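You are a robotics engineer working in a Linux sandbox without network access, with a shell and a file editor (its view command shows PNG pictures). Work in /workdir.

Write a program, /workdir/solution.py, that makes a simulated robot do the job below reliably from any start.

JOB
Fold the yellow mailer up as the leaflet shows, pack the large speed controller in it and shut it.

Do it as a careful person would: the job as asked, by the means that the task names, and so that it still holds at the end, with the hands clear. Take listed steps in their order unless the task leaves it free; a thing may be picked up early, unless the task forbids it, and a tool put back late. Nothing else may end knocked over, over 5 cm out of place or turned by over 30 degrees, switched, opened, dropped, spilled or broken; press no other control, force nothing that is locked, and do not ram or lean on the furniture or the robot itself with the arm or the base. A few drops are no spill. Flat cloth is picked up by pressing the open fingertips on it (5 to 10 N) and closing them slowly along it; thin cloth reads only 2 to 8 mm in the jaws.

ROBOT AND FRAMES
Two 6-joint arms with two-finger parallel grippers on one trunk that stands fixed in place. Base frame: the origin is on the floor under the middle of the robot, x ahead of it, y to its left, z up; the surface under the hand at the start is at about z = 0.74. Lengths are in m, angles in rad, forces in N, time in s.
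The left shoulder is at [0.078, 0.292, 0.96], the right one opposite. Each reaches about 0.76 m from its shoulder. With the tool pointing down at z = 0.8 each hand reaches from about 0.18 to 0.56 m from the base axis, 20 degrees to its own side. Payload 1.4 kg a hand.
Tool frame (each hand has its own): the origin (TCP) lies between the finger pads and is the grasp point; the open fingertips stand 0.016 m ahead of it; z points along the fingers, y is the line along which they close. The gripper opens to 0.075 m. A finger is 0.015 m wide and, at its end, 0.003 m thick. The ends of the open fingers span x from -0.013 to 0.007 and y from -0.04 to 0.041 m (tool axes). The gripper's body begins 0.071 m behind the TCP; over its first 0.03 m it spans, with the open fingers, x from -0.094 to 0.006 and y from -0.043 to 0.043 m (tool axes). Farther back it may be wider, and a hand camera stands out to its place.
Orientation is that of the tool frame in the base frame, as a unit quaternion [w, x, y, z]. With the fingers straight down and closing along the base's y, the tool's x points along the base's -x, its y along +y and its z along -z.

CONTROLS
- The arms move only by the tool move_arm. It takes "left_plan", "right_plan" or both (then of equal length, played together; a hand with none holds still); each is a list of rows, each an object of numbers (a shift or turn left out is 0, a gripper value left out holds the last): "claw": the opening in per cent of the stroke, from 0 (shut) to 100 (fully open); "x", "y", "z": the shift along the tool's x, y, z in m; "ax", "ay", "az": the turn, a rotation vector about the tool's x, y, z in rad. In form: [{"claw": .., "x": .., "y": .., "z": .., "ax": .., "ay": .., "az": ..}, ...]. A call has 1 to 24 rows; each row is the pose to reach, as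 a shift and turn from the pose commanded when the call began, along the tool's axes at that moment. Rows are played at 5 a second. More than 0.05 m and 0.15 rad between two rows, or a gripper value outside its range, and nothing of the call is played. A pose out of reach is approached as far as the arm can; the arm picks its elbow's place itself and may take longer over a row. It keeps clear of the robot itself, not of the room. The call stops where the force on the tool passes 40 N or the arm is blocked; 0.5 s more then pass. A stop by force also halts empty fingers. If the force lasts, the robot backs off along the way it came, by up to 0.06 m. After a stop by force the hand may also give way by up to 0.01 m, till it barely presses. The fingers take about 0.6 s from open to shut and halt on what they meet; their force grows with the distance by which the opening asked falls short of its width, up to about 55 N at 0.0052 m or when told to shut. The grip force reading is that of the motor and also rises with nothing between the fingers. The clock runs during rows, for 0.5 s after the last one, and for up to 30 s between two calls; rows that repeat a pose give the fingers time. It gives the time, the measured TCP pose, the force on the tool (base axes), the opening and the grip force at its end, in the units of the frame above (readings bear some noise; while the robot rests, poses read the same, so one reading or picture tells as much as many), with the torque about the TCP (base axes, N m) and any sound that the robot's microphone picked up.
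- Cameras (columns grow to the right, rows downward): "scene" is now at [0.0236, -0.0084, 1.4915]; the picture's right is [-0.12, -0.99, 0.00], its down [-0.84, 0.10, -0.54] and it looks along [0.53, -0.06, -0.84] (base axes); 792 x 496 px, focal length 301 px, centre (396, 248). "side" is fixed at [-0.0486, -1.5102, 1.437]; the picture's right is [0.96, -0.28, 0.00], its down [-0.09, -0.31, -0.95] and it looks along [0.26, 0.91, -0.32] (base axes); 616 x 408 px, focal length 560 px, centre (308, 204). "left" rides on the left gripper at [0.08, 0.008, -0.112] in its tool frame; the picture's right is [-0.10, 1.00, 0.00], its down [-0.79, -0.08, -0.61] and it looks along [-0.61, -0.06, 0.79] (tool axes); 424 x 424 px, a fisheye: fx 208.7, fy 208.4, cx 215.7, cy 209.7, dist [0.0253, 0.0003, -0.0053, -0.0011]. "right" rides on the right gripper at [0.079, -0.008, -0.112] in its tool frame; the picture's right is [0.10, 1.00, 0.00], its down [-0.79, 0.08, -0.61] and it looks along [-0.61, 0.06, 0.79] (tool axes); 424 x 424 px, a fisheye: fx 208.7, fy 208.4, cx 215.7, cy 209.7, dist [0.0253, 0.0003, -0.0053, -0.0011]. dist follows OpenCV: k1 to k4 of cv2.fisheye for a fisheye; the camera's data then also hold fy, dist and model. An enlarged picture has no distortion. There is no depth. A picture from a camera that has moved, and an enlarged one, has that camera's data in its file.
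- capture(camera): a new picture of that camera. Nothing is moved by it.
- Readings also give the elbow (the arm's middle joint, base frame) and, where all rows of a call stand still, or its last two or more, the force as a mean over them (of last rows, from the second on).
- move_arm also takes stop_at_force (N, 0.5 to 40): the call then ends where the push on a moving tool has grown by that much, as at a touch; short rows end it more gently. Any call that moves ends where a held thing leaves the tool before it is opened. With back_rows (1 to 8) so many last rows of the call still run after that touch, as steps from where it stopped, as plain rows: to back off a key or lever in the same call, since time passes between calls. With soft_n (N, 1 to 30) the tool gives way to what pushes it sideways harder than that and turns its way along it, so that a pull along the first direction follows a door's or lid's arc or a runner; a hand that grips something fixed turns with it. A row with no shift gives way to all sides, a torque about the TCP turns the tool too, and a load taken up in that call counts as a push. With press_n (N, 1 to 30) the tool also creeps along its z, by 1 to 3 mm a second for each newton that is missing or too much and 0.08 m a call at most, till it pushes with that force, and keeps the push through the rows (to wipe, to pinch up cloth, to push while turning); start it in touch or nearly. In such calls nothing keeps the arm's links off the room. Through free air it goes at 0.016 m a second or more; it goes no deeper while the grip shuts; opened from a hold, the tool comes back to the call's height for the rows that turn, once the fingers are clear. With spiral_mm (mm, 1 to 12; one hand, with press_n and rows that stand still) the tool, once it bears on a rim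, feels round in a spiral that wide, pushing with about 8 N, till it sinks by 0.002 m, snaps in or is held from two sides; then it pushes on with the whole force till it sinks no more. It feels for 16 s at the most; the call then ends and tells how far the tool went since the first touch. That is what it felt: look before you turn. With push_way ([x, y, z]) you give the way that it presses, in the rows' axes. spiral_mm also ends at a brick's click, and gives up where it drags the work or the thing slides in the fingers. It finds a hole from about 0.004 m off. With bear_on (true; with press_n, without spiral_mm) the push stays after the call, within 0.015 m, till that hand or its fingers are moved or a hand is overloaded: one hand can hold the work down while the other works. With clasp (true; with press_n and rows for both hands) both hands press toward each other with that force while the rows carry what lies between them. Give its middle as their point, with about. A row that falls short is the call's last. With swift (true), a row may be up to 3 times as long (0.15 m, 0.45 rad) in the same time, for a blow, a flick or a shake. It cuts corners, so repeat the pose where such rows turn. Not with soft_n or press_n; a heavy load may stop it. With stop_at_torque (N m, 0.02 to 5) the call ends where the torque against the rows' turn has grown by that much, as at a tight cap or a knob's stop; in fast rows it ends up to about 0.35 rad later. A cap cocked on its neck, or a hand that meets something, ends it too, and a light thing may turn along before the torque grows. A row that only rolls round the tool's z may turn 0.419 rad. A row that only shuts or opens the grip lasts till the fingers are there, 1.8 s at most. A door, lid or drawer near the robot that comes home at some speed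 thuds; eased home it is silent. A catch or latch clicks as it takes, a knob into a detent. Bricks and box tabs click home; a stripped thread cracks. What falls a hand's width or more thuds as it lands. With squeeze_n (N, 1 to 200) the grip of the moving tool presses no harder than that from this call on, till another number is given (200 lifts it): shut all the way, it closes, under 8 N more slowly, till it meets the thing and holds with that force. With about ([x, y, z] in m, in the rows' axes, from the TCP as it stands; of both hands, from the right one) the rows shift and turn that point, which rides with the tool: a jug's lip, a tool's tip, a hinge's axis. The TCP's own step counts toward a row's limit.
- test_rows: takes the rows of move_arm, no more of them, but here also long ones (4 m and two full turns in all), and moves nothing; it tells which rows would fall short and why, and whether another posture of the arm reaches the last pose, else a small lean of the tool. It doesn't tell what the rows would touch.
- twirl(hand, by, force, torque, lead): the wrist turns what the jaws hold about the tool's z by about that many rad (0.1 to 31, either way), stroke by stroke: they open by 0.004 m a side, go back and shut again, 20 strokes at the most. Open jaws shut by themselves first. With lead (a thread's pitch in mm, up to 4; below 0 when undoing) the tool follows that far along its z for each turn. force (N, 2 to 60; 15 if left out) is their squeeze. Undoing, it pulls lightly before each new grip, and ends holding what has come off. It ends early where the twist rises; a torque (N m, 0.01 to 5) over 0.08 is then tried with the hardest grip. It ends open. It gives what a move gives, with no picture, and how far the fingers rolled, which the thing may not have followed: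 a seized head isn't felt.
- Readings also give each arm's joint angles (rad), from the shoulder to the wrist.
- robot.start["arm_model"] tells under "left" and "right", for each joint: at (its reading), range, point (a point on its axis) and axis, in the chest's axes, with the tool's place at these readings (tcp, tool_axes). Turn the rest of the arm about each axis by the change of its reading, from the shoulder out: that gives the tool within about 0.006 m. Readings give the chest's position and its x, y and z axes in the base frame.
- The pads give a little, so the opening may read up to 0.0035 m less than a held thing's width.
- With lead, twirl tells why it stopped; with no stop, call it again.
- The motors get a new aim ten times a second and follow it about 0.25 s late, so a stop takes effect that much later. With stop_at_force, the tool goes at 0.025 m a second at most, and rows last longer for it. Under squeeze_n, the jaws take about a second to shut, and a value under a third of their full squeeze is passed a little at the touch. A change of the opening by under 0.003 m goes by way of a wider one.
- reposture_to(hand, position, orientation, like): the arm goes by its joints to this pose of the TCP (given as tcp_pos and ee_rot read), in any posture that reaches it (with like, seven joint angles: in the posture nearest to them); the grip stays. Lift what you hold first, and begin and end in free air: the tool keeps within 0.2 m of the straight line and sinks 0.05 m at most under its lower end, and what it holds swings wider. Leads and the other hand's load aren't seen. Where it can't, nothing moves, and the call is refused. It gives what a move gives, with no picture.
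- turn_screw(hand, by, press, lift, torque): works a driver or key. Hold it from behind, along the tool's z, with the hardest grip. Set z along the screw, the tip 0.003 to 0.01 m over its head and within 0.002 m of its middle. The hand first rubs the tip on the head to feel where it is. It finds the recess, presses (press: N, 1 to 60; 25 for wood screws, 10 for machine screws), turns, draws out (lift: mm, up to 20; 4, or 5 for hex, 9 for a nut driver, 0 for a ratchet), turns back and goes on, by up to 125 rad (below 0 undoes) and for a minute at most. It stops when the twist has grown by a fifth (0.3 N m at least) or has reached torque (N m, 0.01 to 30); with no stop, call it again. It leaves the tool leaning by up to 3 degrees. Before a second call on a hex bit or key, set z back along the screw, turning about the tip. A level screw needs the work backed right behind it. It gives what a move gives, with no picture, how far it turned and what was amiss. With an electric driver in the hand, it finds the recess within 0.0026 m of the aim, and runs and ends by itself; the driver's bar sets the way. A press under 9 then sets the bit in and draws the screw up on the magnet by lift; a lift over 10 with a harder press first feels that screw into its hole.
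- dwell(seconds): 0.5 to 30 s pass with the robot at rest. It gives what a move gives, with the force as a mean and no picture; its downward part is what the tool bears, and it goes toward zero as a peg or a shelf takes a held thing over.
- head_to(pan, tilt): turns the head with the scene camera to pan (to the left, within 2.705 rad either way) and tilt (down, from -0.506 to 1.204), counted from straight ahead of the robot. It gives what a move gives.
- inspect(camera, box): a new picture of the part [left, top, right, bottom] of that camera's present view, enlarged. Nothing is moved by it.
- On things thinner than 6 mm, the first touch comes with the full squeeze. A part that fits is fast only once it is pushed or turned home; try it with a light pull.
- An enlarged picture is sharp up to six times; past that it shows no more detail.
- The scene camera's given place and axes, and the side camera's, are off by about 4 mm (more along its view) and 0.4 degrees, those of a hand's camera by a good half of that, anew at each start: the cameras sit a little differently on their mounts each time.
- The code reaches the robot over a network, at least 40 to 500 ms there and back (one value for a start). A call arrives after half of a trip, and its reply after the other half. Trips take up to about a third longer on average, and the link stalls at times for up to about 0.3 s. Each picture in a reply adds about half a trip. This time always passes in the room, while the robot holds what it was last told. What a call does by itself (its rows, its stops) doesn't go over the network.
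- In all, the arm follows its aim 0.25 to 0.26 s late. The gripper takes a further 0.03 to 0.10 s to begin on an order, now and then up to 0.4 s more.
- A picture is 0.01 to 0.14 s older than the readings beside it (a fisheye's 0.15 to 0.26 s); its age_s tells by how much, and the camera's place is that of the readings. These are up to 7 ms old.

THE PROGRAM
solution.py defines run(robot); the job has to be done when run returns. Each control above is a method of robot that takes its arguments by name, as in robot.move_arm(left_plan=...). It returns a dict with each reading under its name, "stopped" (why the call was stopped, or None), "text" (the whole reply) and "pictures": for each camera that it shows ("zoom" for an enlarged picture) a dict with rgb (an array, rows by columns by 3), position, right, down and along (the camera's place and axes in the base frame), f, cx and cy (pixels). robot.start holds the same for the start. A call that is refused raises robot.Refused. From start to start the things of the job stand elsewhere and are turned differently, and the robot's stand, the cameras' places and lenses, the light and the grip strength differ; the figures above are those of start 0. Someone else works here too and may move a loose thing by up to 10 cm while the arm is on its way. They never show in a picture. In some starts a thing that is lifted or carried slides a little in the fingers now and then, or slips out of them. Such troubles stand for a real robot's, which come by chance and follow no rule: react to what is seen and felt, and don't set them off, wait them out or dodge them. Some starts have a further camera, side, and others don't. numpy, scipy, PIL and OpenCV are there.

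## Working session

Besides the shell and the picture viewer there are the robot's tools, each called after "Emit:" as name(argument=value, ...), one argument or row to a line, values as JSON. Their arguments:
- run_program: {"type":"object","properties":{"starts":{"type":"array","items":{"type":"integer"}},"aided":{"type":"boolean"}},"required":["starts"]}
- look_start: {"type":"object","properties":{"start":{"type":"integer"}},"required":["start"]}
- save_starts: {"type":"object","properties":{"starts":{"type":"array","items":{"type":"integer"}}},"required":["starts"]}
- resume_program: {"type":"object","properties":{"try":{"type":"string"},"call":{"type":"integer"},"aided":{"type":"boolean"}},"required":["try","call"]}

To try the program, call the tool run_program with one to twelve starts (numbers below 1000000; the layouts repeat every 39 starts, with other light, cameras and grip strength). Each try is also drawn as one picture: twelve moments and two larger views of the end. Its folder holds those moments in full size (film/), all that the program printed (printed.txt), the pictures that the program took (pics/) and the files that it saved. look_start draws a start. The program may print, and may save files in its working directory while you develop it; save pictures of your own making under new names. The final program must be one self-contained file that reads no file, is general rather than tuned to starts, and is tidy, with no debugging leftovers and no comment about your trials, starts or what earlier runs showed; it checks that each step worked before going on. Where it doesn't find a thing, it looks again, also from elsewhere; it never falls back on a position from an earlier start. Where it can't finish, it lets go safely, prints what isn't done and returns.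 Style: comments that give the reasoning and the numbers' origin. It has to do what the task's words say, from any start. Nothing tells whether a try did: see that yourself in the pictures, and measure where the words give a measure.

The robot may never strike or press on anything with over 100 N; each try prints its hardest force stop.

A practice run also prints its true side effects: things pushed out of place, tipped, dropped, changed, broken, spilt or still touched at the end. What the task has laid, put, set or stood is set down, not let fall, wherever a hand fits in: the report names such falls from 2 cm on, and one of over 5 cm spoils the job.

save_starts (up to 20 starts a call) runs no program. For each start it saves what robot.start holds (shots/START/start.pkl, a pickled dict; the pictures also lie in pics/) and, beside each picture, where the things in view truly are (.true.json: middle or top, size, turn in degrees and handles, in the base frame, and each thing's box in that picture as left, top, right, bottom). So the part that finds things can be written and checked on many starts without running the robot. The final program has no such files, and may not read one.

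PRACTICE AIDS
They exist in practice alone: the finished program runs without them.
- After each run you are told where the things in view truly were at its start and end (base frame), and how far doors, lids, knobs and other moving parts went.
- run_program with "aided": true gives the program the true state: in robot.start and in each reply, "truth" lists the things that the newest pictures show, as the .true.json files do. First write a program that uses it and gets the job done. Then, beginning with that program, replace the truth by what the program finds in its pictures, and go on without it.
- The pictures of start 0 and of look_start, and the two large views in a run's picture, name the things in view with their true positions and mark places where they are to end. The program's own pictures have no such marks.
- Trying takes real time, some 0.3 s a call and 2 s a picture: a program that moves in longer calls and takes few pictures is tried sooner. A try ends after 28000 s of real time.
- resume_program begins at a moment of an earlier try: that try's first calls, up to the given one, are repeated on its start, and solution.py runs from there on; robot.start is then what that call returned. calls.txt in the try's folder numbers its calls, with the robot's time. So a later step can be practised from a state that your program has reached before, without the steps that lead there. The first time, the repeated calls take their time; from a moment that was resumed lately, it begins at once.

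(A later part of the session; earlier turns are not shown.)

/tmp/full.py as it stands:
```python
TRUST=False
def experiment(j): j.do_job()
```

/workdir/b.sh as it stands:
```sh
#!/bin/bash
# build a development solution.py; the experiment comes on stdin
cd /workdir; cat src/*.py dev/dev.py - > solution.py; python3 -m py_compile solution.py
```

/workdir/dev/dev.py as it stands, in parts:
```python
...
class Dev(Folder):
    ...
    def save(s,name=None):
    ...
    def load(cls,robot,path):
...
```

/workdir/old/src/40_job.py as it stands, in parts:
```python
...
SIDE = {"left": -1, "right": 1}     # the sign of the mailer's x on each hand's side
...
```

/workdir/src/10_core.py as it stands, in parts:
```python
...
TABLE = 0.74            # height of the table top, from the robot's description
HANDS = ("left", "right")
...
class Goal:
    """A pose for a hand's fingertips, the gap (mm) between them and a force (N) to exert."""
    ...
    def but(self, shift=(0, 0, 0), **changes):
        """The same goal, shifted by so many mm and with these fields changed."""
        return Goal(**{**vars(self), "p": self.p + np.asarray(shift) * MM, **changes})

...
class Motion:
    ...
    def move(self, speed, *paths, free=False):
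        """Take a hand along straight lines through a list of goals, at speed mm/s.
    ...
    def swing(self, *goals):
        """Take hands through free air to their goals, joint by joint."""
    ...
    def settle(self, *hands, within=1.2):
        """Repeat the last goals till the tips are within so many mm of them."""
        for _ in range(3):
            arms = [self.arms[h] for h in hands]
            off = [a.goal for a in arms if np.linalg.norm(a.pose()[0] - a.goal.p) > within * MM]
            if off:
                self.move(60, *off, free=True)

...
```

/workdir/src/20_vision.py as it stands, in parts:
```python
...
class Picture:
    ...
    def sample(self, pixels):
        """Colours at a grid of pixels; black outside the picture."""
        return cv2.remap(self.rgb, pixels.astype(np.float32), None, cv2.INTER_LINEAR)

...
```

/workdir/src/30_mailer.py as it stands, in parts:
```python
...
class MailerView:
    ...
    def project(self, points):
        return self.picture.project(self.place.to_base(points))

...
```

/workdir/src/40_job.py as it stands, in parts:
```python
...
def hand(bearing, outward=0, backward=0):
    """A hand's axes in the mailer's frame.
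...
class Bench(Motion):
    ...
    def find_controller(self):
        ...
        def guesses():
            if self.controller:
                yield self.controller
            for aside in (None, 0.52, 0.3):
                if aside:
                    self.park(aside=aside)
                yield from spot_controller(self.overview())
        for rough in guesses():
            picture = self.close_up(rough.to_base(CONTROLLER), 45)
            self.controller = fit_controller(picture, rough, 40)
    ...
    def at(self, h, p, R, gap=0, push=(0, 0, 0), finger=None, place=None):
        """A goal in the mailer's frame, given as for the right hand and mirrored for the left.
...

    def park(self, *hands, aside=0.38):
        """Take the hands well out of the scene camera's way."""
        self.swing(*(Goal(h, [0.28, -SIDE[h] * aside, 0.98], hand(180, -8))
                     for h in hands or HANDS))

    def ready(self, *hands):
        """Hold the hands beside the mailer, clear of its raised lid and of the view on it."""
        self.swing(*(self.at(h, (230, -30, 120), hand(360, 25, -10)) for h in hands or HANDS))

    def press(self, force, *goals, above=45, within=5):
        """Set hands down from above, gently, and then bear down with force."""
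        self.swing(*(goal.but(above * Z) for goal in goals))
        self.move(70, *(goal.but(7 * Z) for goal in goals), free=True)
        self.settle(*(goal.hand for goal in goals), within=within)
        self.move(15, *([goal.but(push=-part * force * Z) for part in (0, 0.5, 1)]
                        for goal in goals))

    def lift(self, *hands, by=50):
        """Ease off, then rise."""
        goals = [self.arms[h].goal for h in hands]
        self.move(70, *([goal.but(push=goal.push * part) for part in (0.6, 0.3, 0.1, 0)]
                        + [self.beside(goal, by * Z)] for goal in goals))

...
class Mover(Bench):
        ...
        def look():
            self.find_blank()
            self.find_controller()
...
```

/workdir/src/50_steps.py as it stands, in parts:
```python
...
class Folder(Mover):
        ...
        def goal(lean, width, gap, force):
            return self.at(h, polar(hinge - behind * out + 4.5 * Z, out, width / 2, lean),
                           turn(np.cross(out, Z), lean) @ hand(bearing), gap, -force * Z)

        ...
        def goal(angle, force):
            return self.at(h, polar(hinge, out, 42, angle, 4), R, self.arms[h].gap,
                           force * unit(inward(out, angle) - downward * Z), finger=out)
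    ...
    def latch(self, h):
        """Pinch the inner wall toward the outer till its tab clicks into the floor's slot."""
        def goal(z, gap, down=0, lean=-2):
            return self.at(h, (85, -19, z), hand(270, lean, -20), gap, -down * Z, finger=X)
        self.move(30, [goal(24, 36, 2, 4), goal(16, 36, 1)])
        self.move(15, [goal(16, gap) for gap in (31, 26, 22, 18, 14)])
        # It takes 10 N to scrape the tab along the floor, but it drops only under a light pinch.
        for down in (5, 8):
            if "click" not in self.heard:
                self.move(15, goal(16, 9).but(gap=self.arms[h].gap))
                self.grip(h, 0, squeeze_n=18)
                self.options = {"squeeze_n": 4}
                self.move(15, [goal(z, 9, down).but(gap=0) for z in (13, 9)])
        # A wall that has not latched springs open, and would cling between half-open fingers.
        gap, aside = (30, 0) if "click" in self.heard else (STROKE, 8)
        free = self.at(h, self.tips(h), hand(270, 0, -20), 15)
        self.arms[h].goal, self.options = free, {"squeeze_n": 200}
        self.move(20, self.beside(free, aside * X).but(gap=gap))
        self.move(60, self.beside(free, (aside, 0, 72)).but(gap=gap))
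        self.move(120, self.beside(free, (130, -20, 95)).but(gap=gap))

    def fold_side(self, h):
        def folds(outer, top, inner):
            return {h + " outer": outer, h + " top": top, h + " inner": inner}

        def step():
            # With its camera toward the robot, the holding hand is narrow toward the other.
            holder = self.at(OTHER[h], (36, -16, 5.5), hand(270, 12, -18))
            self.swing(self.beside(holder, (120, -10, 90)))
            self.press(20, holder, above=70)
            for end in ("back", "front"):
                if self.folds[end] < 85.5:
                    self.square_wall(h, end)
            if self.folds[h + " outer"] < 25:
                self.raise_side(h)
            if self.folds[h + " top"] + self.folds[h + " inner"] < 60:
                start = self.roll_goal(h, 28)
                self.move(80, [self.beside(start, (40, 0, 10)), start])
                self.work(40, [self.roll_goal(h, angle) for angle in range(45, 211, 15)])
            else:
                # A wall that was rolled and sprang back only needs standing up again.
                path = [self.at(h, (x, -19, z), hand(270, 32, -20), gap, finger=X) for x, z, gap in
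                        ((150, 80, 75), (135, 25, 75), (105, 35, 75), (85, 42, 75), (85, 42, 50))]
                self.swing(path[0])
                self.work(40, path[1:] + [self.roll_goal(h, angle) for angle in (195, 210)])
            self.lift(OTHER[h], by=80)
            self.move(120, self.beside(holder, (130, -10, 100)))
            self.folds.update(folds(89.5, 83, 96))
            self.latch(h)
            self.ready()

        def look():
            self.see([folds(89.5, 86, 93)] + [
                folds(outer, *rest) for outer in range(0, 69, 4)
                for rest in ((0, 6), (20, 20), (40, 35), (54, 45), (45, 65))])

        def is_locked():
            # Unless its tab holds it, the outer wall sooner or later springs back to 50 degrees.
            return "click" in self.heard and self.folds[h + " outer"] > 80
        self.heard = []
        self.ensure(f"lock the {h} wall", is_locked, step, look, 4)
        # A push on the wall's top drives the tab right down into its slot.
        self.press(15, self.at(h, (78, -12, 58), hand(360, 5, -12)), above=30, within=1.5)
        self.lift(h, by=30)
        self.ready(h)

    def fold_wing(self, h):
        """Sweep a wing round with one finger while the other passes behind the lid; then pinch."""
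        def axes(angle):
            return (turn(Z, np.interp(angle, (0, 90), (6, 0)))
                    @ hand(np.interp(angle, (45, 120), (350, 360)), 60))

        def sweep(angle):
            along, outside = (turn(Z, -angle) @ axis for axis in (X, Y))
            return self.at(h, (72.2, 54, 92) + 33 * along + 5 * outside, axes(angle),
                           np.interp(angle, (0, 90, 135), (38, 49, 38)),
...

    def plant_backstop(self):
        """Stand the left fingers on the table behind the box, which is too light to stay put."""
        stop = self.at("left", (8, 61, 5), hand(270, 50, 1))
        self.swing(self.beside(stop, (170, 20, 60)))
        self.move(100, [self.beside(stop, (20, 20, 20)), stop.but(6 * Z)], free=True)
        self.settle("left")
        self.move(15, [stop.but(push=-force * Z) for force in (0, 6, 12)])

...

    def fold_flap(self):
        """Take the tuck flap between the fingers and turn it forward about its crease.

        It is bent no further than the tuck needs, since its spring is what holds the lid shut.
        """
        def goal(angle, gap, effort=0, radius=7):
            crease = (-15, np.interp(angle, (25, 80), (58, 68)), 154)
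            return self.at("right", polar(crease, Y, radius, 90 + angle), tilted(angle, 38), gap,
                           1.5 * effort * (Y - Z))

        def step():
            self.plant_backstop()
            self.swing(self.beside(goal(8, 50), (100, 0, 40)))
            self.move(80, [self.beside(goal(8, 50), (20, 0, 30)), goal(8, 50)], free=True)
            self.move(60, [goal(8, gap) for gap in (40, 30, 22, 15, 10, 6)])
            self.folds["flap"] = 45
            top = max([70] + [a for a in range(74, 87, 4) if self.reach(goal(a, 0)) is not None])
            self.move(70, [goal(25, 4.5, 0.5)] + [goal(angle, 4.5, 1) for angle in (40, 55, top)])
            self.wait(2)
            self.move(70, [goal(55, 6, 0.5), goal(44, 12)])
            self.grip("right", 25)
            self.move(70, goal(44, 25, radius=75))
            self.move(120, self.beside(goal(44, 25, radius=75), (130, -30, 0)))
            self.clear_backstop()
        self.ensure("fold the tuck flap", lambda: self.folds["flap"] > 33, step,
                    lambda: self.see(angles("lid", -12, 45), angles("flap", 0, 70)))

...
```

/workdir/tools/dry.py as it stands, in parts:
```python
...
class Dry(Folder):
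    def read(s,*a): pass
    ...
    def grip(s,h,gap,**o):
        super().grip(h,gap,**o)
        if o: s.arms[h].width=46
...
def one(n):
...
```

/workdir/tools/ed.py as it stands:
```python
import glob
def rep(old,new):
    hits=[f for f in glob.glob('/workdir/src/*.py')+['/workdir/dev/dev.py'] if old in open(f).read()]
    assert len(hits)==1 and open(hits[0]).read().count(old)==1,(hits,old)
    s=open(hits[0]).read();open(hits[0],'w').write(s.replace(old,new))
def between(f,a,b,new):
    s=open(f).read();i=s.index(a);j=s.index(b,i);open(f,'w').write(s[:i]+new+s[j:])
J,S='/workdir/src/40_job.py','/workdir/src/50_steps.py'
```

```bash
cd /workdir && awk '$1>=406 && $1<=413' runs/097_start8/detail.txt | cut -c1-150; awk '$1>=373 && $1<=379' runs/098_start82/detail.txt | cut -c1-150; for d in runs/097_* runs/098_*; do grep -h "^[0-9]* press.*,5[5-9]\.[0-9]\]\|^[0-9]* press.*,6[0-2]\.[0-9]\]" $d/detail.txt | grep -o "[LR]\[-\?7[0-9.]*,[-0-9.]*,[56][0-9.]*\]f\[[-0-9,]*\]\|m\[[-0-9,]*\]\|[lr]T=[0-9]*" | tr '\n' ' '; echo; done | cut -c1-170
```

```text
407 press:1087 lag[ 1  0 -2] L[-77.5,-12.2,86.4]f[-2,-3,0] m[-4,-6,1] -0 t0 
408 press:1088 lag[ 0 -1  0] L[-77.8,-13.5,65.3]f[1,0,2] m[-4,-6,1] -0 t0 
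409 press:1089 lag[ 1 -1 -1]  m[-4,-6,1] -0 t0 
410 press:1090 lag[ 1 -1  2] L[-77.1,-12.9,60.5]f[0,1,15] m[-4,-6,1] -0 t0 lI=108 lT=70
411 lift:1096 lag[0 0 2] L[-77.9,-12.0,89.5]f[1,0,-2] m[-4,-6,1] -0 t0 
412 ready:1083 lag[0 0 1] L[-230.0,-30.1,121.5]f[0,3,-1] m[-4,-6,1] -0 t0 
373 press:1091 lag[-1  0 -1] R[76.9,-12.4,87.0]f[5,-3,0] m[-1,-8,1] 0 t0 flap=-1.4
374 press:1092 lag[-2 -1 -1] R[76.5,-13.5,64.0]f[0,0,2] m[-1,-8,1] 0 t0 
375 press:1093 lag[-1 -1 -1]  m[-1,-8,1] 0 t0 
376 press:1094 lag[-3  0  0] R[75.2,-11.7,58.2]f[-1,1,13] m[-1,-8,2] 0 t0 rI=94 rT=85
377 lift:1100 lag[ 1  0 -1] R[79.2,-12.3,86.6]f[0,0,-3] m[-1,-8,1] 0 t0 
378 ready:1087 lag[-2  3  2] R[227.8,-27.3,121.9]f[-2,3,0] m[-1,-8,1] 0 t0 
379 step:1728 lag[0 0 1] R[156.3,-25.7,96.2]f[1,-2,0] m[-1,-8,1] 0 t0 
m[-1,-8,1] 
m[3,-4,1] m[3,-4,1] R[75.8,-12.8,57.9]f[-1,2,14] m[3,-4,2] rT=86 L[-75.8,-13.8,57.2]f[0,1,12] m[3,-4,2] lT=85 m[3,-5,1] m[3,-5,1] 
m[4,-3,1] m[0,-3,1] R[78.5,-12.1,58.2]f[-1,1,16] m[-1,-3,1] L[-79.9,-10.9,58.1]f[1,2,11] m[-1,-4,2] lT=85 m[-1,-4,1] m[-1,-4,1] 
m[1,0,1] m[1,0,1] R[76.7,-13.2,57.6]f[-2,2,12] m[1,-1,2] rT=85 L[-75.8,-11.4,58.2]f[0,1,14] m[1,-1,2] lT=85 m[1,-1,1] m[1,-1,1] 
m[0,-1,1] m[1,-1,1] R[75.9,-14.8,58.3]f[0,-1,13] m[0,-2,2] rT=86 L[-75.2,-13.1,58.4]f[1,1,13] m[0,-2,2] lT=86 m[0,-2,1] m[0,-2,1] 
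m[-7,-1,1] R[77.5,-13.0,57.6]f[-1,2,15] m[-6,-1,2] L[-75.8,-11.5,59.2]f[1,1,15] m[-7,-1,1] lT=86 m[-7,-1,1] m[-6,-1,1] 
m[2,-2,1] m[2,-2,1] R[76.7,-10.9,58.0]f[0,1,14] m[3,-3,2] rT=86 L[-77.7,-10.5,59.9]f[1,1,13] m[3,-4,2] lT=85 m[2,-4,1] m[2,-4,1] 
m[0,-2,1] R[79.9,-14.0,62.9]f[0,0,2] m[1,-2,1] R[76.2,-14.8,56.8]f[1,0,13] m[1,-2,2] rT=86 L[-77.4,-11.1,58.5]f[0,1,14] m[1,-3,2] m[1,-3,1] m[0,-3,1] 
m[-2,-1,1] m[-2,0,1] R[77.2,-15.0,57.8]f[0,1,12] m[-3,-2,2] rT=86 L[-79.6,-14.6,61.5]f[0,0,2] m[-2,-2,1] L[-76.9,-12.2,58.6]f[1,1,17] m[-2,-2,2] lT=86 m[-3,-2,1] m[-2,-2,
m[-1,-4,1] R[76.2,-11.6,58.2]f[0,2,13] m[-1,-5,2] rT=86 L[-76.8,-9.9,59.1]f[1,2,13] m[-1,-5,2] lT=85 m[-1,-5,1] m[-1,-6,1] 
m[-2,1,1] R[76.3,-13.2,57.7]f[-1,2,16] m[-2,1,2] rT=86 L[-75.2,-13.6,58.3]f[1,2,13] m[-2,0,2] lT=86 m[-2,0,1] m[-1,0,1] 
m[-4,-5,1] R[77.0,-11.5,58.3]f[-1,1,13] m[-5,-5,2] rT=85 L[-77.1,-12.9,60.5]f[0,1,15] m[-4,-6,1] lT=70 m[-4,-6,1] m[-4,-5,1] 
m[0,-4,1] R[77.7,-12.2,57.1]f[1,0,12] m[0,-5,2] rT=85 L[-76.0,-10.3,59.3]f[0,1,13] m[0,-5,2] lT=85 m[0,-5,1] m[0,-5,1] 
m[0,-7,1] R[75.2,-11.7,58.2]f[-1,1,13] m[-1,-8,2] rT=85 L[-78.2,-14.9,62.5]f[-1,-3,1] m[0,-8,1] L[-77.8,-12.9,57.9]f[0,-1,14] m[0,-8,2] lT=86 m[0,-8,1] m[0,-8,1] 
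m[2,-4,1] m[2,-4,1] R[77.8,-12.9,62.6]f[0,0,2] m[2,-5,1] R[75.7,-12.1,58.3]f[0,1,13] m[2,-5,2] rT=85 L[-75.9,-14.0,57.7]f[0,1,12] m[1,-5,2] lT=85 m[2,-5,1] 
m[3,-9,1] m[2,-9,1] m[3,-9,1] R[79.6,-12.7,62.6]f[1,0,2] m[2,-10,1] m[2,-10,2] rT=86 L[-75.7,-11.7,58.3]f[0,0,12] m[1,-10,2] lT=85 m[1,-10,1] m[1,-10,1] 
m[2,-8,1] R[77.5,-12.3,57.7]f[1,0,12] m[1,-8,2] rT=85 L[-75.6,-12.5,57.9]f[1,1,11] m[1,-8,2] lT=85 m[1,-8,1] m[1,-9,1] 
m[-2,-4,1] 
m[-1,0,1] R[76.0,-12.0,58.9]f[-2,2,14] m[-2,0,2] rT=86 L[-74.7,-11.6,58.1]f[0,0,14] m[-2,1,2] lT=85 m[-2,0,1] m[-2,0,1] 
m[0,7,1] m[0,8,1] R[77.5,-13.6,62.7]f[0,0,1] m[-1,6,1] R[77.3,-12.3,59.3]f[0,0,14] m[-1,6,1] rT=86 L[-76.3,-12.3,58.1]f[2,1,11] m[0,6,2] lT=85 m[0,6,1] m[0,6,1] 

m[0,0,1] R[76.8,-13.3,57.8]f[-2,1,13] m[0,-1,2] rT=85 L[-77.4,-14.1,62.9]f[0,1,2] m[0,-1,1] L[-77.6,-12.3,58.9]f[-1,0,14] m[0,-1,2] lT=85 m[0,-1,1] m[-1,-1,1] 
m[-5,-1,1] 
m[4,-1,1] R[76.5,-14.6,57.5]f[1,0,13] m[3,-2,2] rT=86 L[-76.6,-12.2,57.9]f[1,1,11] m[3,-2,2] lT=85 m[3,-2,1] m[3,-2,1] 
```

```bash
cd /workdir && ls runs/098_start91/pics | tail -6; ls runs/098_start91/film | tail -4; python3 - <<'E'
from PIL import Image
import glob
a=Image.open(sorted(glob.glob('runs/098_start91/pics/*scene*.png'))[-1]).convert('RGB')
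b=Image.open(sorted(glob.glob('runs/098_start91/film/*'))[-1]).convert('RGB')
print(a.size,b.size)
b=b.resize((int(b.width*496/b.height),496))
c=Image.new('RGB',(a.width+b.width,496));c.paste(a,(0,0));c.paste(b,(a.width,0));c.save('/tmp/v.png')
E
```

```text
300_zoom.json
300_zoom.png
301_zoom.json
301_zoom.png
302_zoom.json
302_zoom.png
08_317s.png
09_393s.png
10_550s.png
11_555s.png
(792, 496) (640, 400)
```

View /tmp/v.png

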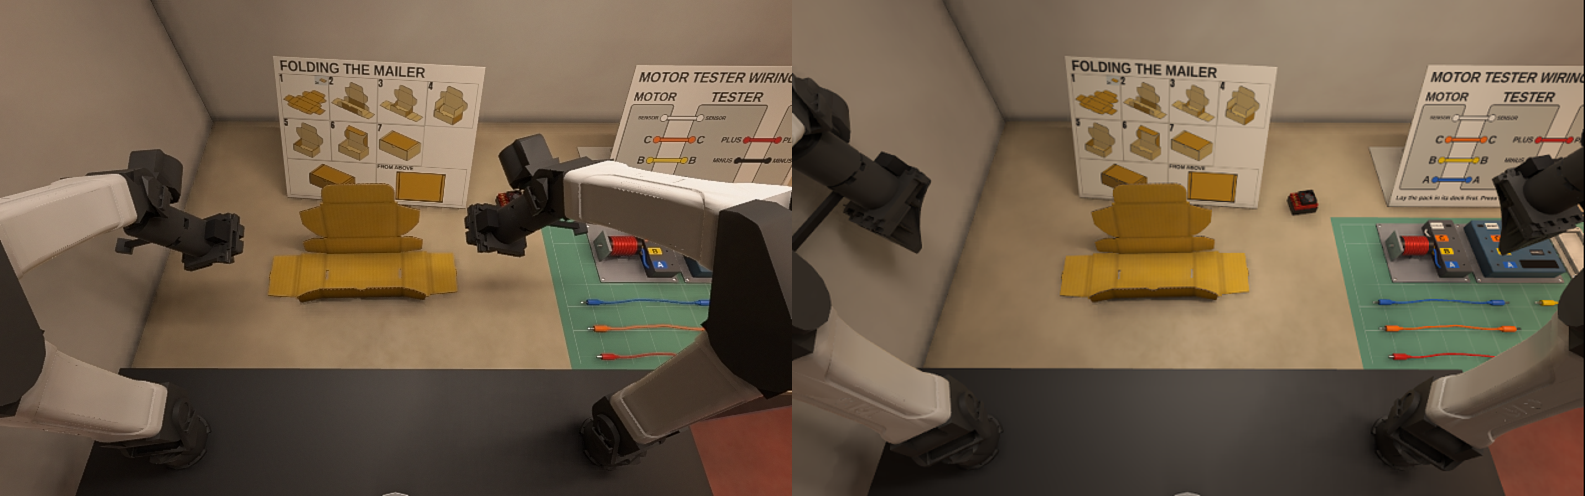

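```bash
cd /workdir && grep -l "leant" runs/*/log.txt | tr '\n' ' '; echo; grep -h "leant" runs/09*/log.txt | cut -c1-90; cat tools/dry.py | cut -c1-230; sed -n '/^class Table/,$p' src/35_table.py
```

```text
runs/035_start28/log.txt runs/048_start28/log.txt runs/082_start16/log.txt runs/097_start0/log.txt runs/097_start51/log.txt runs/097_start75/log.txt runs/098_start91/log.txt runs/098_start97/log.txt 
  !! 335 ['the left forearm leant on something, up to 15 N', 'stopped in row 8 (left hand)
  !! 301 ['the left forearm leant on something, up to 6 N']
  !! 478 ['the left forearm leant on something, up to 4 N']
  !! 493 ['the left forearm leant on something, up to 5 N']
  !! 259 ['the left forearm leant on something, up to 41 N', 'hardest press of base, trunk
  !! 252 ['the left forearm leant on something, up to 46 N', 'hardest press of base, trunk
# offline kinematic dry run of the whole job: dry.py starts...
import sys,pickle,glob,json,traceback
from multiprocessing import Pool
src=''.join(open(f).read() for f in sorted(glob.glob('/workdir/src/*.py')));exec(src);exec(open('/workdir/tools/geom.py').read())
class FakeRobot:
    Refused=KeyError
    def __init__(s,st): s.start=st
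    def __getattr__(s,n): return lambda **k: {'text':'heard: click'}
class Dry(Folder):
    def read(s,*a): pass
    def find_blank(s): pass
    def find_controller(s): pass
    def hand_picture(s,h): return None
    def seen_lid(s): s.swing(s.at("left", (135, -15, 45), hand(360, 40), STROKE));s.ready("left");return 90
    def see(s,*a): pass
    def calibrate(s,h,n):
        super().calibrate(h,n);s.arms[h].sightings=[0]*s.n;s.out.append("FAILcal%d"%s.n) if s.n<4 else 0;s.n=0
    def set_controller_down(s,g):
        super().set_controller_down(g);b=np.degrees(np.arctan2(g.R[1,0],g.R[0,0]));s.controller=Place(*(g.p-turn(Z,b)@X*.009)[:2],b)
        if not s.controller.near(s.place,50,180): s.out.append('ctl(%.2f,%.2f)'%(s.controller.x,s.controller.y))
    def slide(s,*a): super().slide(*a);s.out.append('s')
    def back_off(s): raise
    def grip(s,h,gap,**o):
        super().grip(h,gap,**o)
        if o: s.arms[h].width=46
    def play(s,plans,**o):
        for i in range(len(next(iter(plans.values())))):
            for h in plans: s.arms[h].command,s.arms[h].gap=plans[h][i];s.arms[h].width=46 if s.carrying and h=='right' else s.arms[h].gap
            if i%3==0:
                P={h:cloud(*a.chain(a.command)[:2],a.width)[::3] for h,a in s.arms.items()};Lk={h:links(a,a.command) for h,a in s.arms.items()}
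                s.note('keep',min(cKDTree(Lk['left']).query(Lk['right'])[0].min()-105,*[cKDTree(Lk[h]).query(P[OTHER[h]])[0].min()-55 for h in HANDS]),5)
                s.note('deck',min(deck(P[h]).min() for h in HANDS)-10,3)
    def note(s,kind,v,lim):
        if v<lim: k=kind+':'+s.where;s.bad[k]=min(s.bad.get(k,999),v)
    def follow(s,tracks,*a,**k):
        fr=[f for f in traceback.extract_stack() if f.filename=='<string>' and f.name not in('move','swing','follow','press','lift','settle','work')][-1];s.where='%s%d'%(fr.name,fr.lineno)
        super().follow(tracks,False);n=len(next(iter(tracks.values())))
        for i in list(range(0,n,3))+[n-1]:
            for h in tracks: s.arms[h].reading=tracks[h][i][0];s.arms[h].width=46 if s.carrying and h=='right' else tracks[h][i][1].gap
            P={h:cloud(*a.true_pose(a.reading)[:2],a.width) for h,a in s.arms.items()}
            s.note('hands',cKDTree(P['left']).query(P['right'][::2],distance_upper_bound=30)[0].min(),8)
            for h in tracks:
                a=s.arms[h];s.note('lim',100*np.abs(a.limits-a.reading[:,None]).min(),4)
                s.note('table',P[h][gripper(a.width)[0][:,2]<-30,2].min()-740,8)
                s.env.append((s.where,h,(P[h][::9]-s.place.origin*1000).astype('i2')))
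def one(n):
    global fit_camera,fit_controller
    st=pickle.load(open(f'/workdir/shots/{n}/start.pkl','rb'));d=json.load(open(f'/workdir/shots/{n}/pics/000_scene.true.json'));d=d if isinstance(d,list) else d['things'];T={t['name']:t for t in d}
    j=Dry(FakeRobot(st));j.bad={};j.out=[];j.env=[];j.n=0;j.scene=Picture(st['pictures']['scene'])
    f=glob.glob(f'/workdir/tables/{n}.pkl')
    if f: vars(j.scene).update(pickle.load(open(f[0],'rb'))['pic']);j.scene.rgb=np.float32(j.scene.rgb)
    j.place,j.controller=[Place(*T[k]['centre'][:2],T[k]['yaw']) for k in('yellow mailer','large speed controller')]
    def fit_camera(*a): j.n+=1;return 0
    fit_controller=lambda *a:j.controller
    if not f:
        old=j.survey
        def sv(): old();j.table.far[:]=j.table.near+.42;j.table.taken[:]=(j.table.grid[...,1]<j.table.right-.08)|(j.table.grid[...,0]<j.table.near)
        j.survey=sv
    try: j.do_job()
    except Failed as e: j.out.append('FAIL %s %s'%(e,['%s%d'%(f.name,f.lineno) for f in traceback.extract_tb(e.__traceback__) if f.filename=='<string>'][-4:-1]))
    return n,j.out,j.bad,j.env,['%.2f,%.2f'%(p.x,p.y) for p in j.stations()[:2]]
if __name__=='__main__':
    R=Pool().map(one,[int(a) for a in sys.argv[1:]] or range(39));B={}
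    for n,out,bad,env,st in R:
        if any('FAIL' in o for o in out) or sys.argv[1:]: print(n,*st,*out,end='; ')
        for k,v in bad.items(): B.setdefault(k,[]).append((round(v),n))
    print()
    for k,v in B.items(): print(k,len(v),sorted(v)[:3])
    pickle.dump([r[3] for r in R[:4]],open('/tmp/env.pkl','wb'))
class Table:
    """Where there is room on the table, from one picture with the hands out of the way."""

    REACH, CELL = 480, 4

    def __init__(self, picture, blank, controller):
        view, self.grid = top_view(picture, MIDDLE, self.REACH, self.CELL)
        xs, self.ys = self.grid[:, 0, 0], self.grid[0, :, 1]
        parts = [blank.to_base(corners) for corners in panel_corners({})]
        ours = grow(self.mask(parts + [controller.to_base(CONTROLLER)], picture.p), 3) > 0
        beige = np.median(view[(grow(ours, 5) > 0) & ~ours], axis=0)
        r, g, b = np.moveaxis(view / beige, -1, 0)
        mat = cv2.medianBlur(np.uint8((g > 1.3 * r) & (g > 0.3)), 5) > 0
        # The bare table is smooth; print, edges and other things show sharp contrast.
        sharp = cv2.morphologyEx(g, cv2.MORPH_GRADIENT, np.ones((3, 3))) > 0.3 * g
        odd = (g < 0.3) | (np.abs(b - g) > 0.25 * g) | (r > 1.25 * g)
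        self.taken = np.where(mat, False, sharp | odd) & ~ours
        ahead = (np.abs(self.ys - 0.08) < 0.24) & ~ours & ~mat
        off_table = (self.taken & ahead).sum(axis=1) > 0.5 * ahead.sum(axis=1)
        # The table's near edge, the mat's left edge, and along y the nearest thing behind.
        self.near = xs[(xs < 0.36) & off_table].max(initial=0.19)
        self.right = self.ys[(mat.sum(axis=0) > 15) & (self.ys < 0)].max(initial=-0.45)
        behind = self.taken & (xs > 0.5)[:, None]
        self.far = np.where(behind.any(axis=0), xs[behind.argmax(axis=0)], xs[-1])
        # What only looks bare beyond these bounds is not; of the mat, only the rim is free.
        self.taken |= ((xs[:, None] <= self.near) | (xs[:, None] >= self.far)
                       | (self.ys < self.right - 0.05))

    def mask(self, parts, eye=MIDDLE.origin + 100 * Z):
        return silhouette(eye, parts, MIDDLE, self.REACH, self.CELL)

    def room_behind(self, points):
        """How far (m) these points could go away from the robot."""
        return np.min(np.interp(points[:, 1], self.ys, self.far) - points[:, 0])

    def route(self, start, end):
        """Places that lead the flat blank from start to end, clear of the mat and the leaflet."""
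        angle, way = wrap(end.yaw - start.yaw), end.origin - start.origin
        count = 1 + int(max(abs(angle) / 10, np.linalg.norm(way) / 0.03))
        places = [start]
        for part in np.arange(1, count) / count:
            x, y, _ = start.origin + part * way
            yaw = start.yaw + part * angle
            y += max(0, self.right + 0.015 - Place(x, y, yaw).to_base(RIM_POINTS)[:, 1].min())
            x += np.clip(self.room_behind(Place(x, y, yaw).to_base(RIM_POINTS)) - 0.025, -0.05, 0)
            places.append(Place(x, y, yaw))
        return places + [end]
```

```bash
cd /workdir && cat tools/geom.py | cut -c1-200; grep -h "^\(301\|302\) " runs/097_start51/detail.txt | cut -c1-120; grep -h "^\(478\|493\) " runs/097_start75/detail.txt | cut -c1-120; sed -n '/def survey/,/def lay_out/p' src/40_job.py; python3 - <<'E'
import glob,pickle
src=''.join(open(f).read() for f in sorted(glob.glob('/workdir/src/*.py')));exec(src)
F={}
for f in sorted(glob.glob('runs/0[89]*/table_*.pkl')): F[int(f.split('start')[1].split('/')[0])%39]=f
for f in glob.glob('tables/*.pkl'): F.setdefault(int(f[7:-4])%39,f)
ims=[]
for n in sorted(F):
    p=object.__new__(Picture);vars(p).update(pickle.load(open(F[n],'rb'))['pic']);p.rgb=np.float32(p.rgb)
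    g=np.array([[(x,y,TABLE) for y in np.arange(.8,.4,-.004)] for x in np.arange(.85,.15,-.004)])
    v=p.sample(p.project(g.reshape(-1,3)).reshape(*g.shape[:2],2));v=np.clip(v*150/np.percentile(v,80),0,255).astype('u1').copy()
    for y in(25,50,75): v[::6,y]=(255,0,0)
    cv2.putText(v,str(n),(60,15),0,.5,(0,0,255),2);ims.append(v)
print(sorted(F))
while len(ims)%13: ims.append(ims[0]*0)
cv2.imwrite('/tmp/v.png',np.vstack([np.hstack(ims[i:i+13]) for i in range(0,len(ims),13)])[...,::-1])
E
```

```text
from scipy.spatial import cKDTree
def _box(x,y,z,st=6):
    P=np.array(np.meshgrid(*[np.linspace(a,b,max(2,int((b-a)/st)+1)) for a,b in(x,y,z)])).reshape(3,-1).T
    return P[np.any((P==[x[0],y[0],z[0]])|(P==[x[1],y[1],z[1]]),1)]
_G={}
def gripper(w):
    w=int(round(w))
    if w not in _G:
        f=[]
        for u in list(np.arange(0,30,2.))+list(np.arange(30,78,4.)):
            h=np.interp(u,[0,3,27,63,75],[1.5,3,7.7,23,23]);x0=np.interp(u,[0,75],[-5,-94]) if 0 else np.interp(u,[0,20,35,50,62,75],[-5,-24,-39,-58,-78,-94])
            for s in(-1,1):
                for x in np.linspace(x0,6,max(3,int((6-x0)/4))):
                    for y in(0,h): f.append((x,s*(w/2+y),-u))
        r=40+23*w/75
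        a=np.radians(np.arange(0,360,15))
        parts=dict(finger=np.array(f),rack=_box((-94,6),(-r,r),(-103,-78)),motor=np.array([(-44+28*np.cos(t),28*np.sin(t),-z) for t in a for z in range(103,150,7)]),
          cam=np.vstack([_box((68,100),(-20,20),(-152,-120)),[(x,0,-125-(x+16)*.1) for x in range(-16,70,5)]]))
        _G[w]=np.vstack(list(parts.values())),np.concatenate([[k]*len(v) for k,v in parts.items()])
    return _G[w]
def links(arm,q):
    at=arm.chain(q)[3]*1000;t=np.linspace(0,1,10,endpoint=False)[:,None]
    return np.vstack([at[i]+t*(at[i+1]-at[i]) for i in range(2,5)]+[at[5:]])
def cloud(p,R,w): return gripper(w)[0]@R.T+p*1000
def deck(P): return np.linalg.norm(np.maximum(0,np.c_[P[:,0]-150,P[:,2]-893,810-P[:,2]]),axis=1)
_DT={}
def _dt(name):
    if name not in _DT:
        im=np.ones((900,900),'u1');cv2.fillPoly(im,[np.round((np.array(PANELS[name][3])+450)*16).astype('i4')],0,shift=4)
        _DT[name]=cv2.distanceTransform(im,cv2.DIST_L2,5)
    return _DT[name]
def panel_dist(P,angles,skip=()):
    out={}
    for n,(R,t) in panel_frames(angles).items():
        if n in skip: continue
        L=(P-t)@R;ij=np.clip(np.round(L[:,:2]+450).astype(int),0,899)
        out[n]=np.hypot(_dt(n)[ij[:,1],ij[:,0]],np.maximum(0,np.abs(L[:,2]-1.5)-1.5))
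    return out
def box_clear(p,R,w,angles,skip=(),beyond=12):
    """tip p (mm) and axes R in the mailer's frame -> (distance, panel, distance along tool)"""
    G=gripper(w)[0];G=G[G[:,2]<-beyond];D=panel_dist(G@R.T+p,angles,skip)
    n=min(D,key=lambda k:D[k].min());i=D[n].argmin();return round(float(D[n][i]),1),n,np.round(G[i]).astype(int).tolist()
301 poke_ear:1617 lag[ 0 -2 -3] R[48.2,32.3,11.6]f[3,-4,2] m[2,-3,1] 0 t0 B=92 rbe=154
478 plant_backstop:1815 lag[-1  2  2] L[-8.7,63.9,13.4]f[0,5,-3] m[-1,0,1] 0 t0 
493 clear_backstop:1822 lag[-2  3 -2] L[-180.0,85.4,62.9]f[2,-4,1] m[0,-2,1] 2 t0 
    def survey(self):
        """Find the blank, the controller and the room on the table; look round if need be."""
        self.park()
        for pan in (0, 0.4, -0.4):
            self.robot.head_to(pan=pan, tilt=1.05)
            with suppress(Failed):
                self.find_blank()
                self.find_controller()
                self.table = Table(self.scene, self.place, self.controller)
                return
        raise Failed("could not find the flat mailer and the speed controller")

    def stations(self):
        """Where to lay the mailer for its back wall, for its front wall, and for the rest.

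        Both hands reach all of it when its lid points away from the robot and it lies a little
        to the left; the fingers need 215 mm of bare table beside its middle.
        """
        y = max(0.065, self.table.right + 0.215)
        behind = np.array([(x, 290 if x < 0 else 270, 0) for x in range(-180, 71, 10)])
        farthest = 0.36 + self.table.room_behind(Place(0.36, y, -90).to_base(behind))
        back = max(np.clip(farthest, 0.285, 0.35), self.table.near + 0.055)
        # The hand that pries the front wall is clear of the deck and within reach between
        # 0.33 and 0.41 m, and its outer finger must be well on the table or well off its edge.
        front = max(0.35, self.table.near + 0.122)
        if front > 0.39:
            front = self.table.near + 0.072
        return Place(back, y, -90), Place(front, y, -90), Place(0.395, 0.065, -87)

    def lay_out(self, station, later):
[0, 1, 2, 3, 4, 5, 6, 7, 8, 9, 10, 11, 12, 13, 14, 15, 16, 17, 18, 19, 20, 23, 27, 28, 31, 34, 36]
```

View /tmp/v.png

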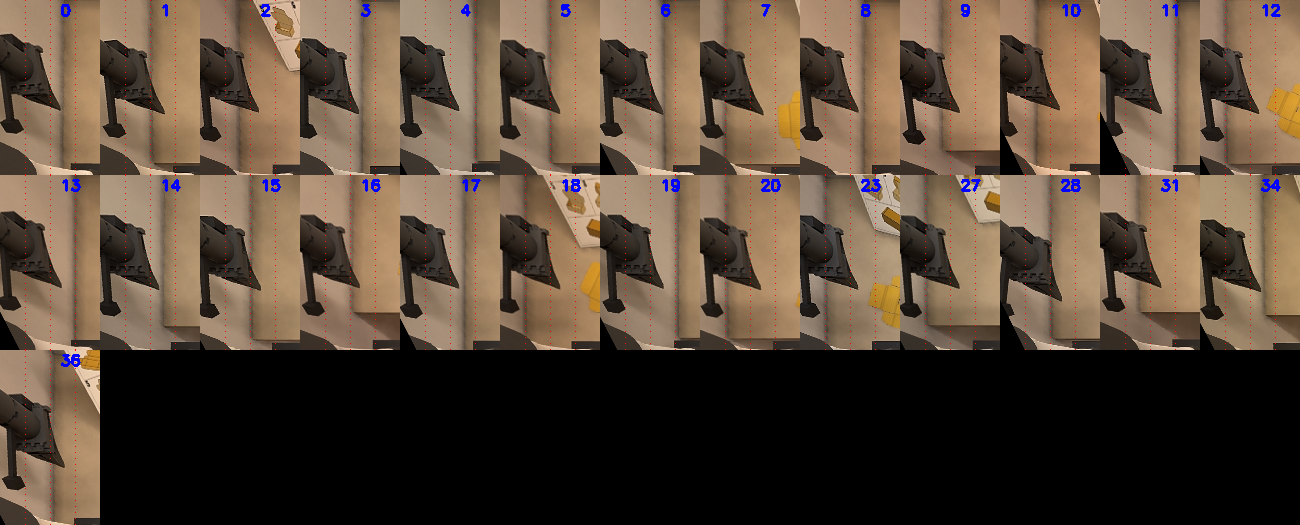

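```bash
cd /workdir && cat tools/pre.py | cut -c1-200; python3 tools/pre.py 097_start75 477 '
a=j.arms["left"];print(j.place.x,j.place.y,j.place.yaw)
print([(round(y,2),round(x,2)) for y,x in zip(j.table.ys[::12],j.table.far[::12]) if 0<y<.55])
stop=j.at("left",(8,61,5),hand(270,50,1))
for g in (j.beside(stop,(170,20,60)),j.beside(stop,(95,20,40)),j.beside(stop,(20,20,20)),stop):
    q=j.must_reach(g);print(a.chain(q)[3][2:].round(3).tolist())
' 2>&1 | sed 's/np.float64//g' | cut -c1-250; ls runs/097_start75/pics | grep scene | tail -2
```

```text
# pre.py try call : kinematic dry run of the rest of the job from a checkpoint
import sys;T,N=sys.argv[1],int(sys.argv[2]);__name__='x'
exec(open('/workdir/tools/dry.py').read());exec(open('/workdir/dev/dev.py').read())
d=Dev.load(FakeRobot({}),(T,N));j=object.__new__(Dry);vars(j).update(vars(d));j.robot=FakeRobot({});j.bad={};j.out=[];j.env=[];fit_controller=lambda *a:j.controller
try: exec(sys.argv[3])
except Failed as e: print('FAIL',e,['%s%d'%(f.name,f.lineno) for f in traceback.extract_tb(e.__traceback__) if f.filename=='<string>'][-4:-1])
print({k:round(v) for k,v in j.bad.items()})
0.3892487236373665 0.07091736334043532 -86.1945009528862
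[((0.05), (0.59)), ((0.1), (0.57)), ((0.14), (0.56)), ((0.19), (0.54)), ((0.24), (0.52)), ((0.29), (0.5)), ((0.34), (0.63)), ((0.38), (0.55)), ((0.43), (0.64)), ((0.48), (0.72))]
[[0.285, 0.353, 1.119], [0.499, 0.404, 0.996], [0.526, 0.411, 0.916], [0.491, 0.375, 0.9]]
[[0.286, 0.313, 1.125], [0.49, 0.326, 0.977], [0.533, 0.328, 0.905], [0.496, 0.298, 0.881]]
[[0.289, 0.274, 1.119], [0.48, 0.252, 0.956], [0.536, 0.246, 0.894], [0.501, 0.222, 0.862]]
[[0.287, 0.261, 1.119], [0.457, 0.232, 0.935], [0.516, 0.222, 0.876], [0.482, 0.201, 0.842]]
{}
074_scene.json
074_scene.png
```

View /workdir/runs/097_start75/pics/074_scene.png

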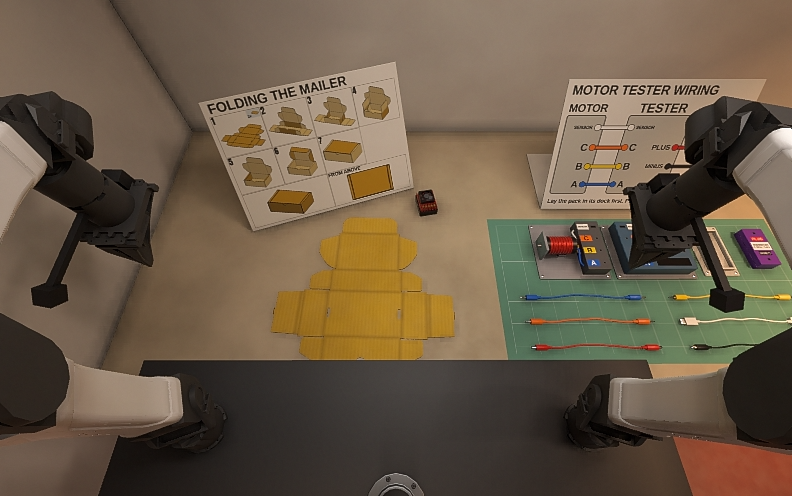

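```bash
cd /workdir && PYTHONPATH=tools python3 - <<'E'
from ed import *
between(S,'    def plant_backstop(self):','    def fold_flap(self):','''    def way_behind(self):
        """Round the box's left corner, with the wrist kept away from what stands behind it."""
        return [self.at("left", (178, 75, 65), hand(270, 50, -12)),
                self.at("left", (28, 78, 25), hand(270, 50, -4))]

    def plant_backstop(self):
        """Stand the left fingers on the table behind the box, which is too light to stay put."""
        stop, (far, near) = self.at("left", (8, 61, 5), hand(270, 50, 1)), self.way_behind()
        self.swing(far)
        self.move(100, [near, stop.but(6 * Z)], free=True)
        self.settle("left")
        self.move(15, [stop.but(push=-force * Z) for force in (0, 6, 12)])

    def clear_backstop(self):
        self.lift("left", by=8)
        self.move(100, self.way_behind()[::-1])
        self.ready()

''')
between(S,'        self.move(15, [goal(16, gap) for gap in (31, 26, 22, 18, 14)])','        # A wall that has not latched','''        self.move(15, [goal(16, gap) for gap in (31, 26, 22, 18, 14)]
                  + [goal(15, 9, 3).but(gap=14)])
        # The tab is over the slot at a gap of under 10 mm, and drops as the pinch eases.
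        for gap in (8.5, 12, 7, 10.5):
            if "click" not in self.heard:
                self.grip(h, gap)
''')
rep('''        self.arms[h].goal, self.options = free, {"squeeze_n": 200}
''','''        self.arms[h].goal = free
''')
rep('''            self.latch(h)
            self.ready()
''','''            self.latch(h)
            self.ready()
            look()
            if self.folds[h + " outer"] > 80:
                # A push on the wall's top drives the tab right down into its slot.
                self.press(15, self.at(h, (78, -12, 58), hand(360, 5, -12)), above=30, within=1.5)
                self.lift(h, by=30)
                self.ready(h)
''')
rep('''        # A push on the wall's top drives the tab right down into its slot.
        self.press(15, self.at(h, (78, -12, 58), hand(360, 5, -12)), above=30, within=1.5)
        self.lift(h, by=30)
        self.ready(h)

    def fold_wing''','''
    def fold_wing''')
rep('''    def park(self, *hands, aside=0.38):
        """Take the hands well out of the scene camera's way."""
        self.swing(*(Goal(h, [0.28, -SIDE[h] * aside, 0.98], hand(180, -8))
                     for h in hands or HANDS))
''','''    def park(self, *hands, aside=0.38):
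        """Take the hands out of the scene camera's way; a wall stands just beyond the left one."""
        self.swing(*(Goal(h, [0.28, min(-SIDE[h] * aside, 0.38), 0.98], hand(180, -8))
                     for h in hands or HANDS))
''')
rep('''            if self.controller:
                yield self.controller
            for aside in (None, 0.52, 0.3):
                if aside:
                    self.park(aside=aside)
''','''            for aside in (None, 0.52, 0.3):
                if aside:
                    self.park(aside=aside)
                if self.controller:
                    yield self.controller
''')
E
sed -n '/    def reach_low/,/    def slide_path/p;/    def clear_controller/,/    def survey/p' src/40_job.py; grep -m2 " ctl " runs/098_start95/log.txt; python3 tools/pre.py 098_start95 24 '
c=j.controller;print(c.x,c.y,c.yaw)
a=j.arms["right"]
for lean in (-30,-15,0,15,30,45):
  o=[]
  for quarter in range(4):
    way=turn(Z,c.yaw+90*quarter);g=Goal("right",c.origin+way@[9*MM,0,10*MM],way@hand(0,lean),STROKE);q=j.reach(g)
    o.append("none" if q is None else "%4d/%4d"%(deck(cloud(*a.chain(q)[:2],75)).min(),-99 if j.reach(g.but(65*Z)) is None else deck(cloud(*a.chain(j.reach(g.but(65*Z)))[:2],75)).min()))
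  print(lean,o)
' | cut -c1-200
```

```text
    def reach_low(self, goal, room):
        """Joints for a goal by the table, if the hand can come down to it clear of the deck.

        The arms stand on a deck that reaches to z = 0.89 m, and the robot keeps its hands
        ahead of x = 0.18 m there.  It judges that by its readings, so this does too.
        """
        q = self.reach(goal)
        if q is None or self.reach(goal.but(65 * Z)) is None:
            return None
        p, R = self.arms[goal.hand].chain(q)[:2]
        x, _, z = (p + HAND_CORNERS * MM @ R.T).T
        return q if np.all((x > 0.18 + room * MM) | (z > 0.92)) else None

    def slide_path(self, h, places, longest):
    def clear_controller(self, route, stations):
        """Set the controller aside if it is in the way, or awkward to pack from where it lies."""
        clearance = self.clearance(route, stations)

        def is_aside():
            cell = np.linalg.norm(self.table.grid - self.controller.origin, axis=-1).argmin()
            return clearance.flat[cell] > 40 and self.grasps(self.controller, [30])

        def set_aside():
            lean = self.pick_controller([30, 15, 0, -30, 42, 52])
            # The clearest free spot in reach; 40 mm clear the controller's corners.
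            free = cv2.distanceTransform(np.uint8(~self.table.taken), cv2.DIST_L2, 5) * Table.CELL
            room, spots = np.minimum(clearance, free)[::3, ::3], self.table.grid[::3, ::3]
            far = np.linalg.norm((spots - self.arms["right"].points[0])[..., :2], axis=-1)
            handy = (far > 0.25) & (far < 0.46 + 0.2 * np.sin(np.radians(lean)))
            merit = np.minimum(room, 55) - 50 * np.linalg.norm(spots - [0.5, -0.1, TABLE], axis=-1)
            handy &= np.minimum(free, self.clearance([self.place], []))[::3, ::3] > 45
            for x, y, _ in spots[handy][np.argsort(-merit[handy])[:100]]:
                for _, goal in self.grasps(Place(x, y, 190), [lean], [0]):
                    self.move(80, goal.but(18 * Z, gap=0))
                    self.set_controller_down(goal)
                    return self.park("right")
            raise Failed("there is no free spot in reach")
        self.ensure("set the speed controller aside", is_aside, set_aside, self.find_controller, 5)

    def survey(self):
6 ctl 0.222 -0.048 93 ([0.225, -0.045, 0.758], -85.0, 0)
29 ctl 0.221 -0.048 93 ([0.225, -0.045, 0.758], -85.0, 0)
0.22186511017579458 -0.04785609006302295 93
-30 ['none', '  31/  51', '   0/   0', 'none']
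-15 ['none', '   0/  51', '   0/   0', 'none']
0 ['none', '   0/  42', '   0/   3', 'none']
15 ['none', '   0/  13', '   1/   6', 'none']
30 ['none', '   0/   0', '   2/   7', 'none']
45 ['none', '   0/   0', '   4/   7', 'none']
{}
```

```bash
cd /workdir && PYTHONPATH=tools python3 - <<'E'
from ed import *
rep("[30, 15, 0, -30, 42, 52]","[30, 15, 0, -15, -30, -36, -42, 42, 52]")
E
python3 tools/pre.py 098_start95 24 '
print([(l,) for l,g in j.grasps(j.controller,[30, 15, 0, -15, -30, -36, -42, 42, 52])])
b,f,r=j.stations();j.clear_controller(j.table.route(j.place,b),[b,f,r]);print(j.out)
' | cut -c1-200; sed -i "s/    def read(s,\*a): pass/    def read(s,*a): pass\n    def latch(s,h): super().latch(h);s.heard=['click']/" tools/dry.py; timeout 500 python3 tools/dry.py 2>&1 | tail -22 | cut -c1-200
```

```text
[(-36,), (-42,)]
['ctl(0.32,-0.17)', 'ctl(0.51,-0.29)', 'ctl(0.58,-0.22)']
{'lim:set_controller_down1290': 1, 'lim:park1082': 1}

lim:park1082 7 [(1, 1), (1, 3), (1, 10)]
lim:set_controller_down1290 1 [(1, 17)]
table:pick_controller1272 1 [(5, 27)]
table:set_controller_down1284 1 [(5, 27)]
table:set_controller_down1288 1 [(5, 27)]
lim:calibrate1051 1 [(2, 31)]
```

```bash
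cd /workdir && ./b.sh < /tmp/full.py
```

```text
(no output)
```

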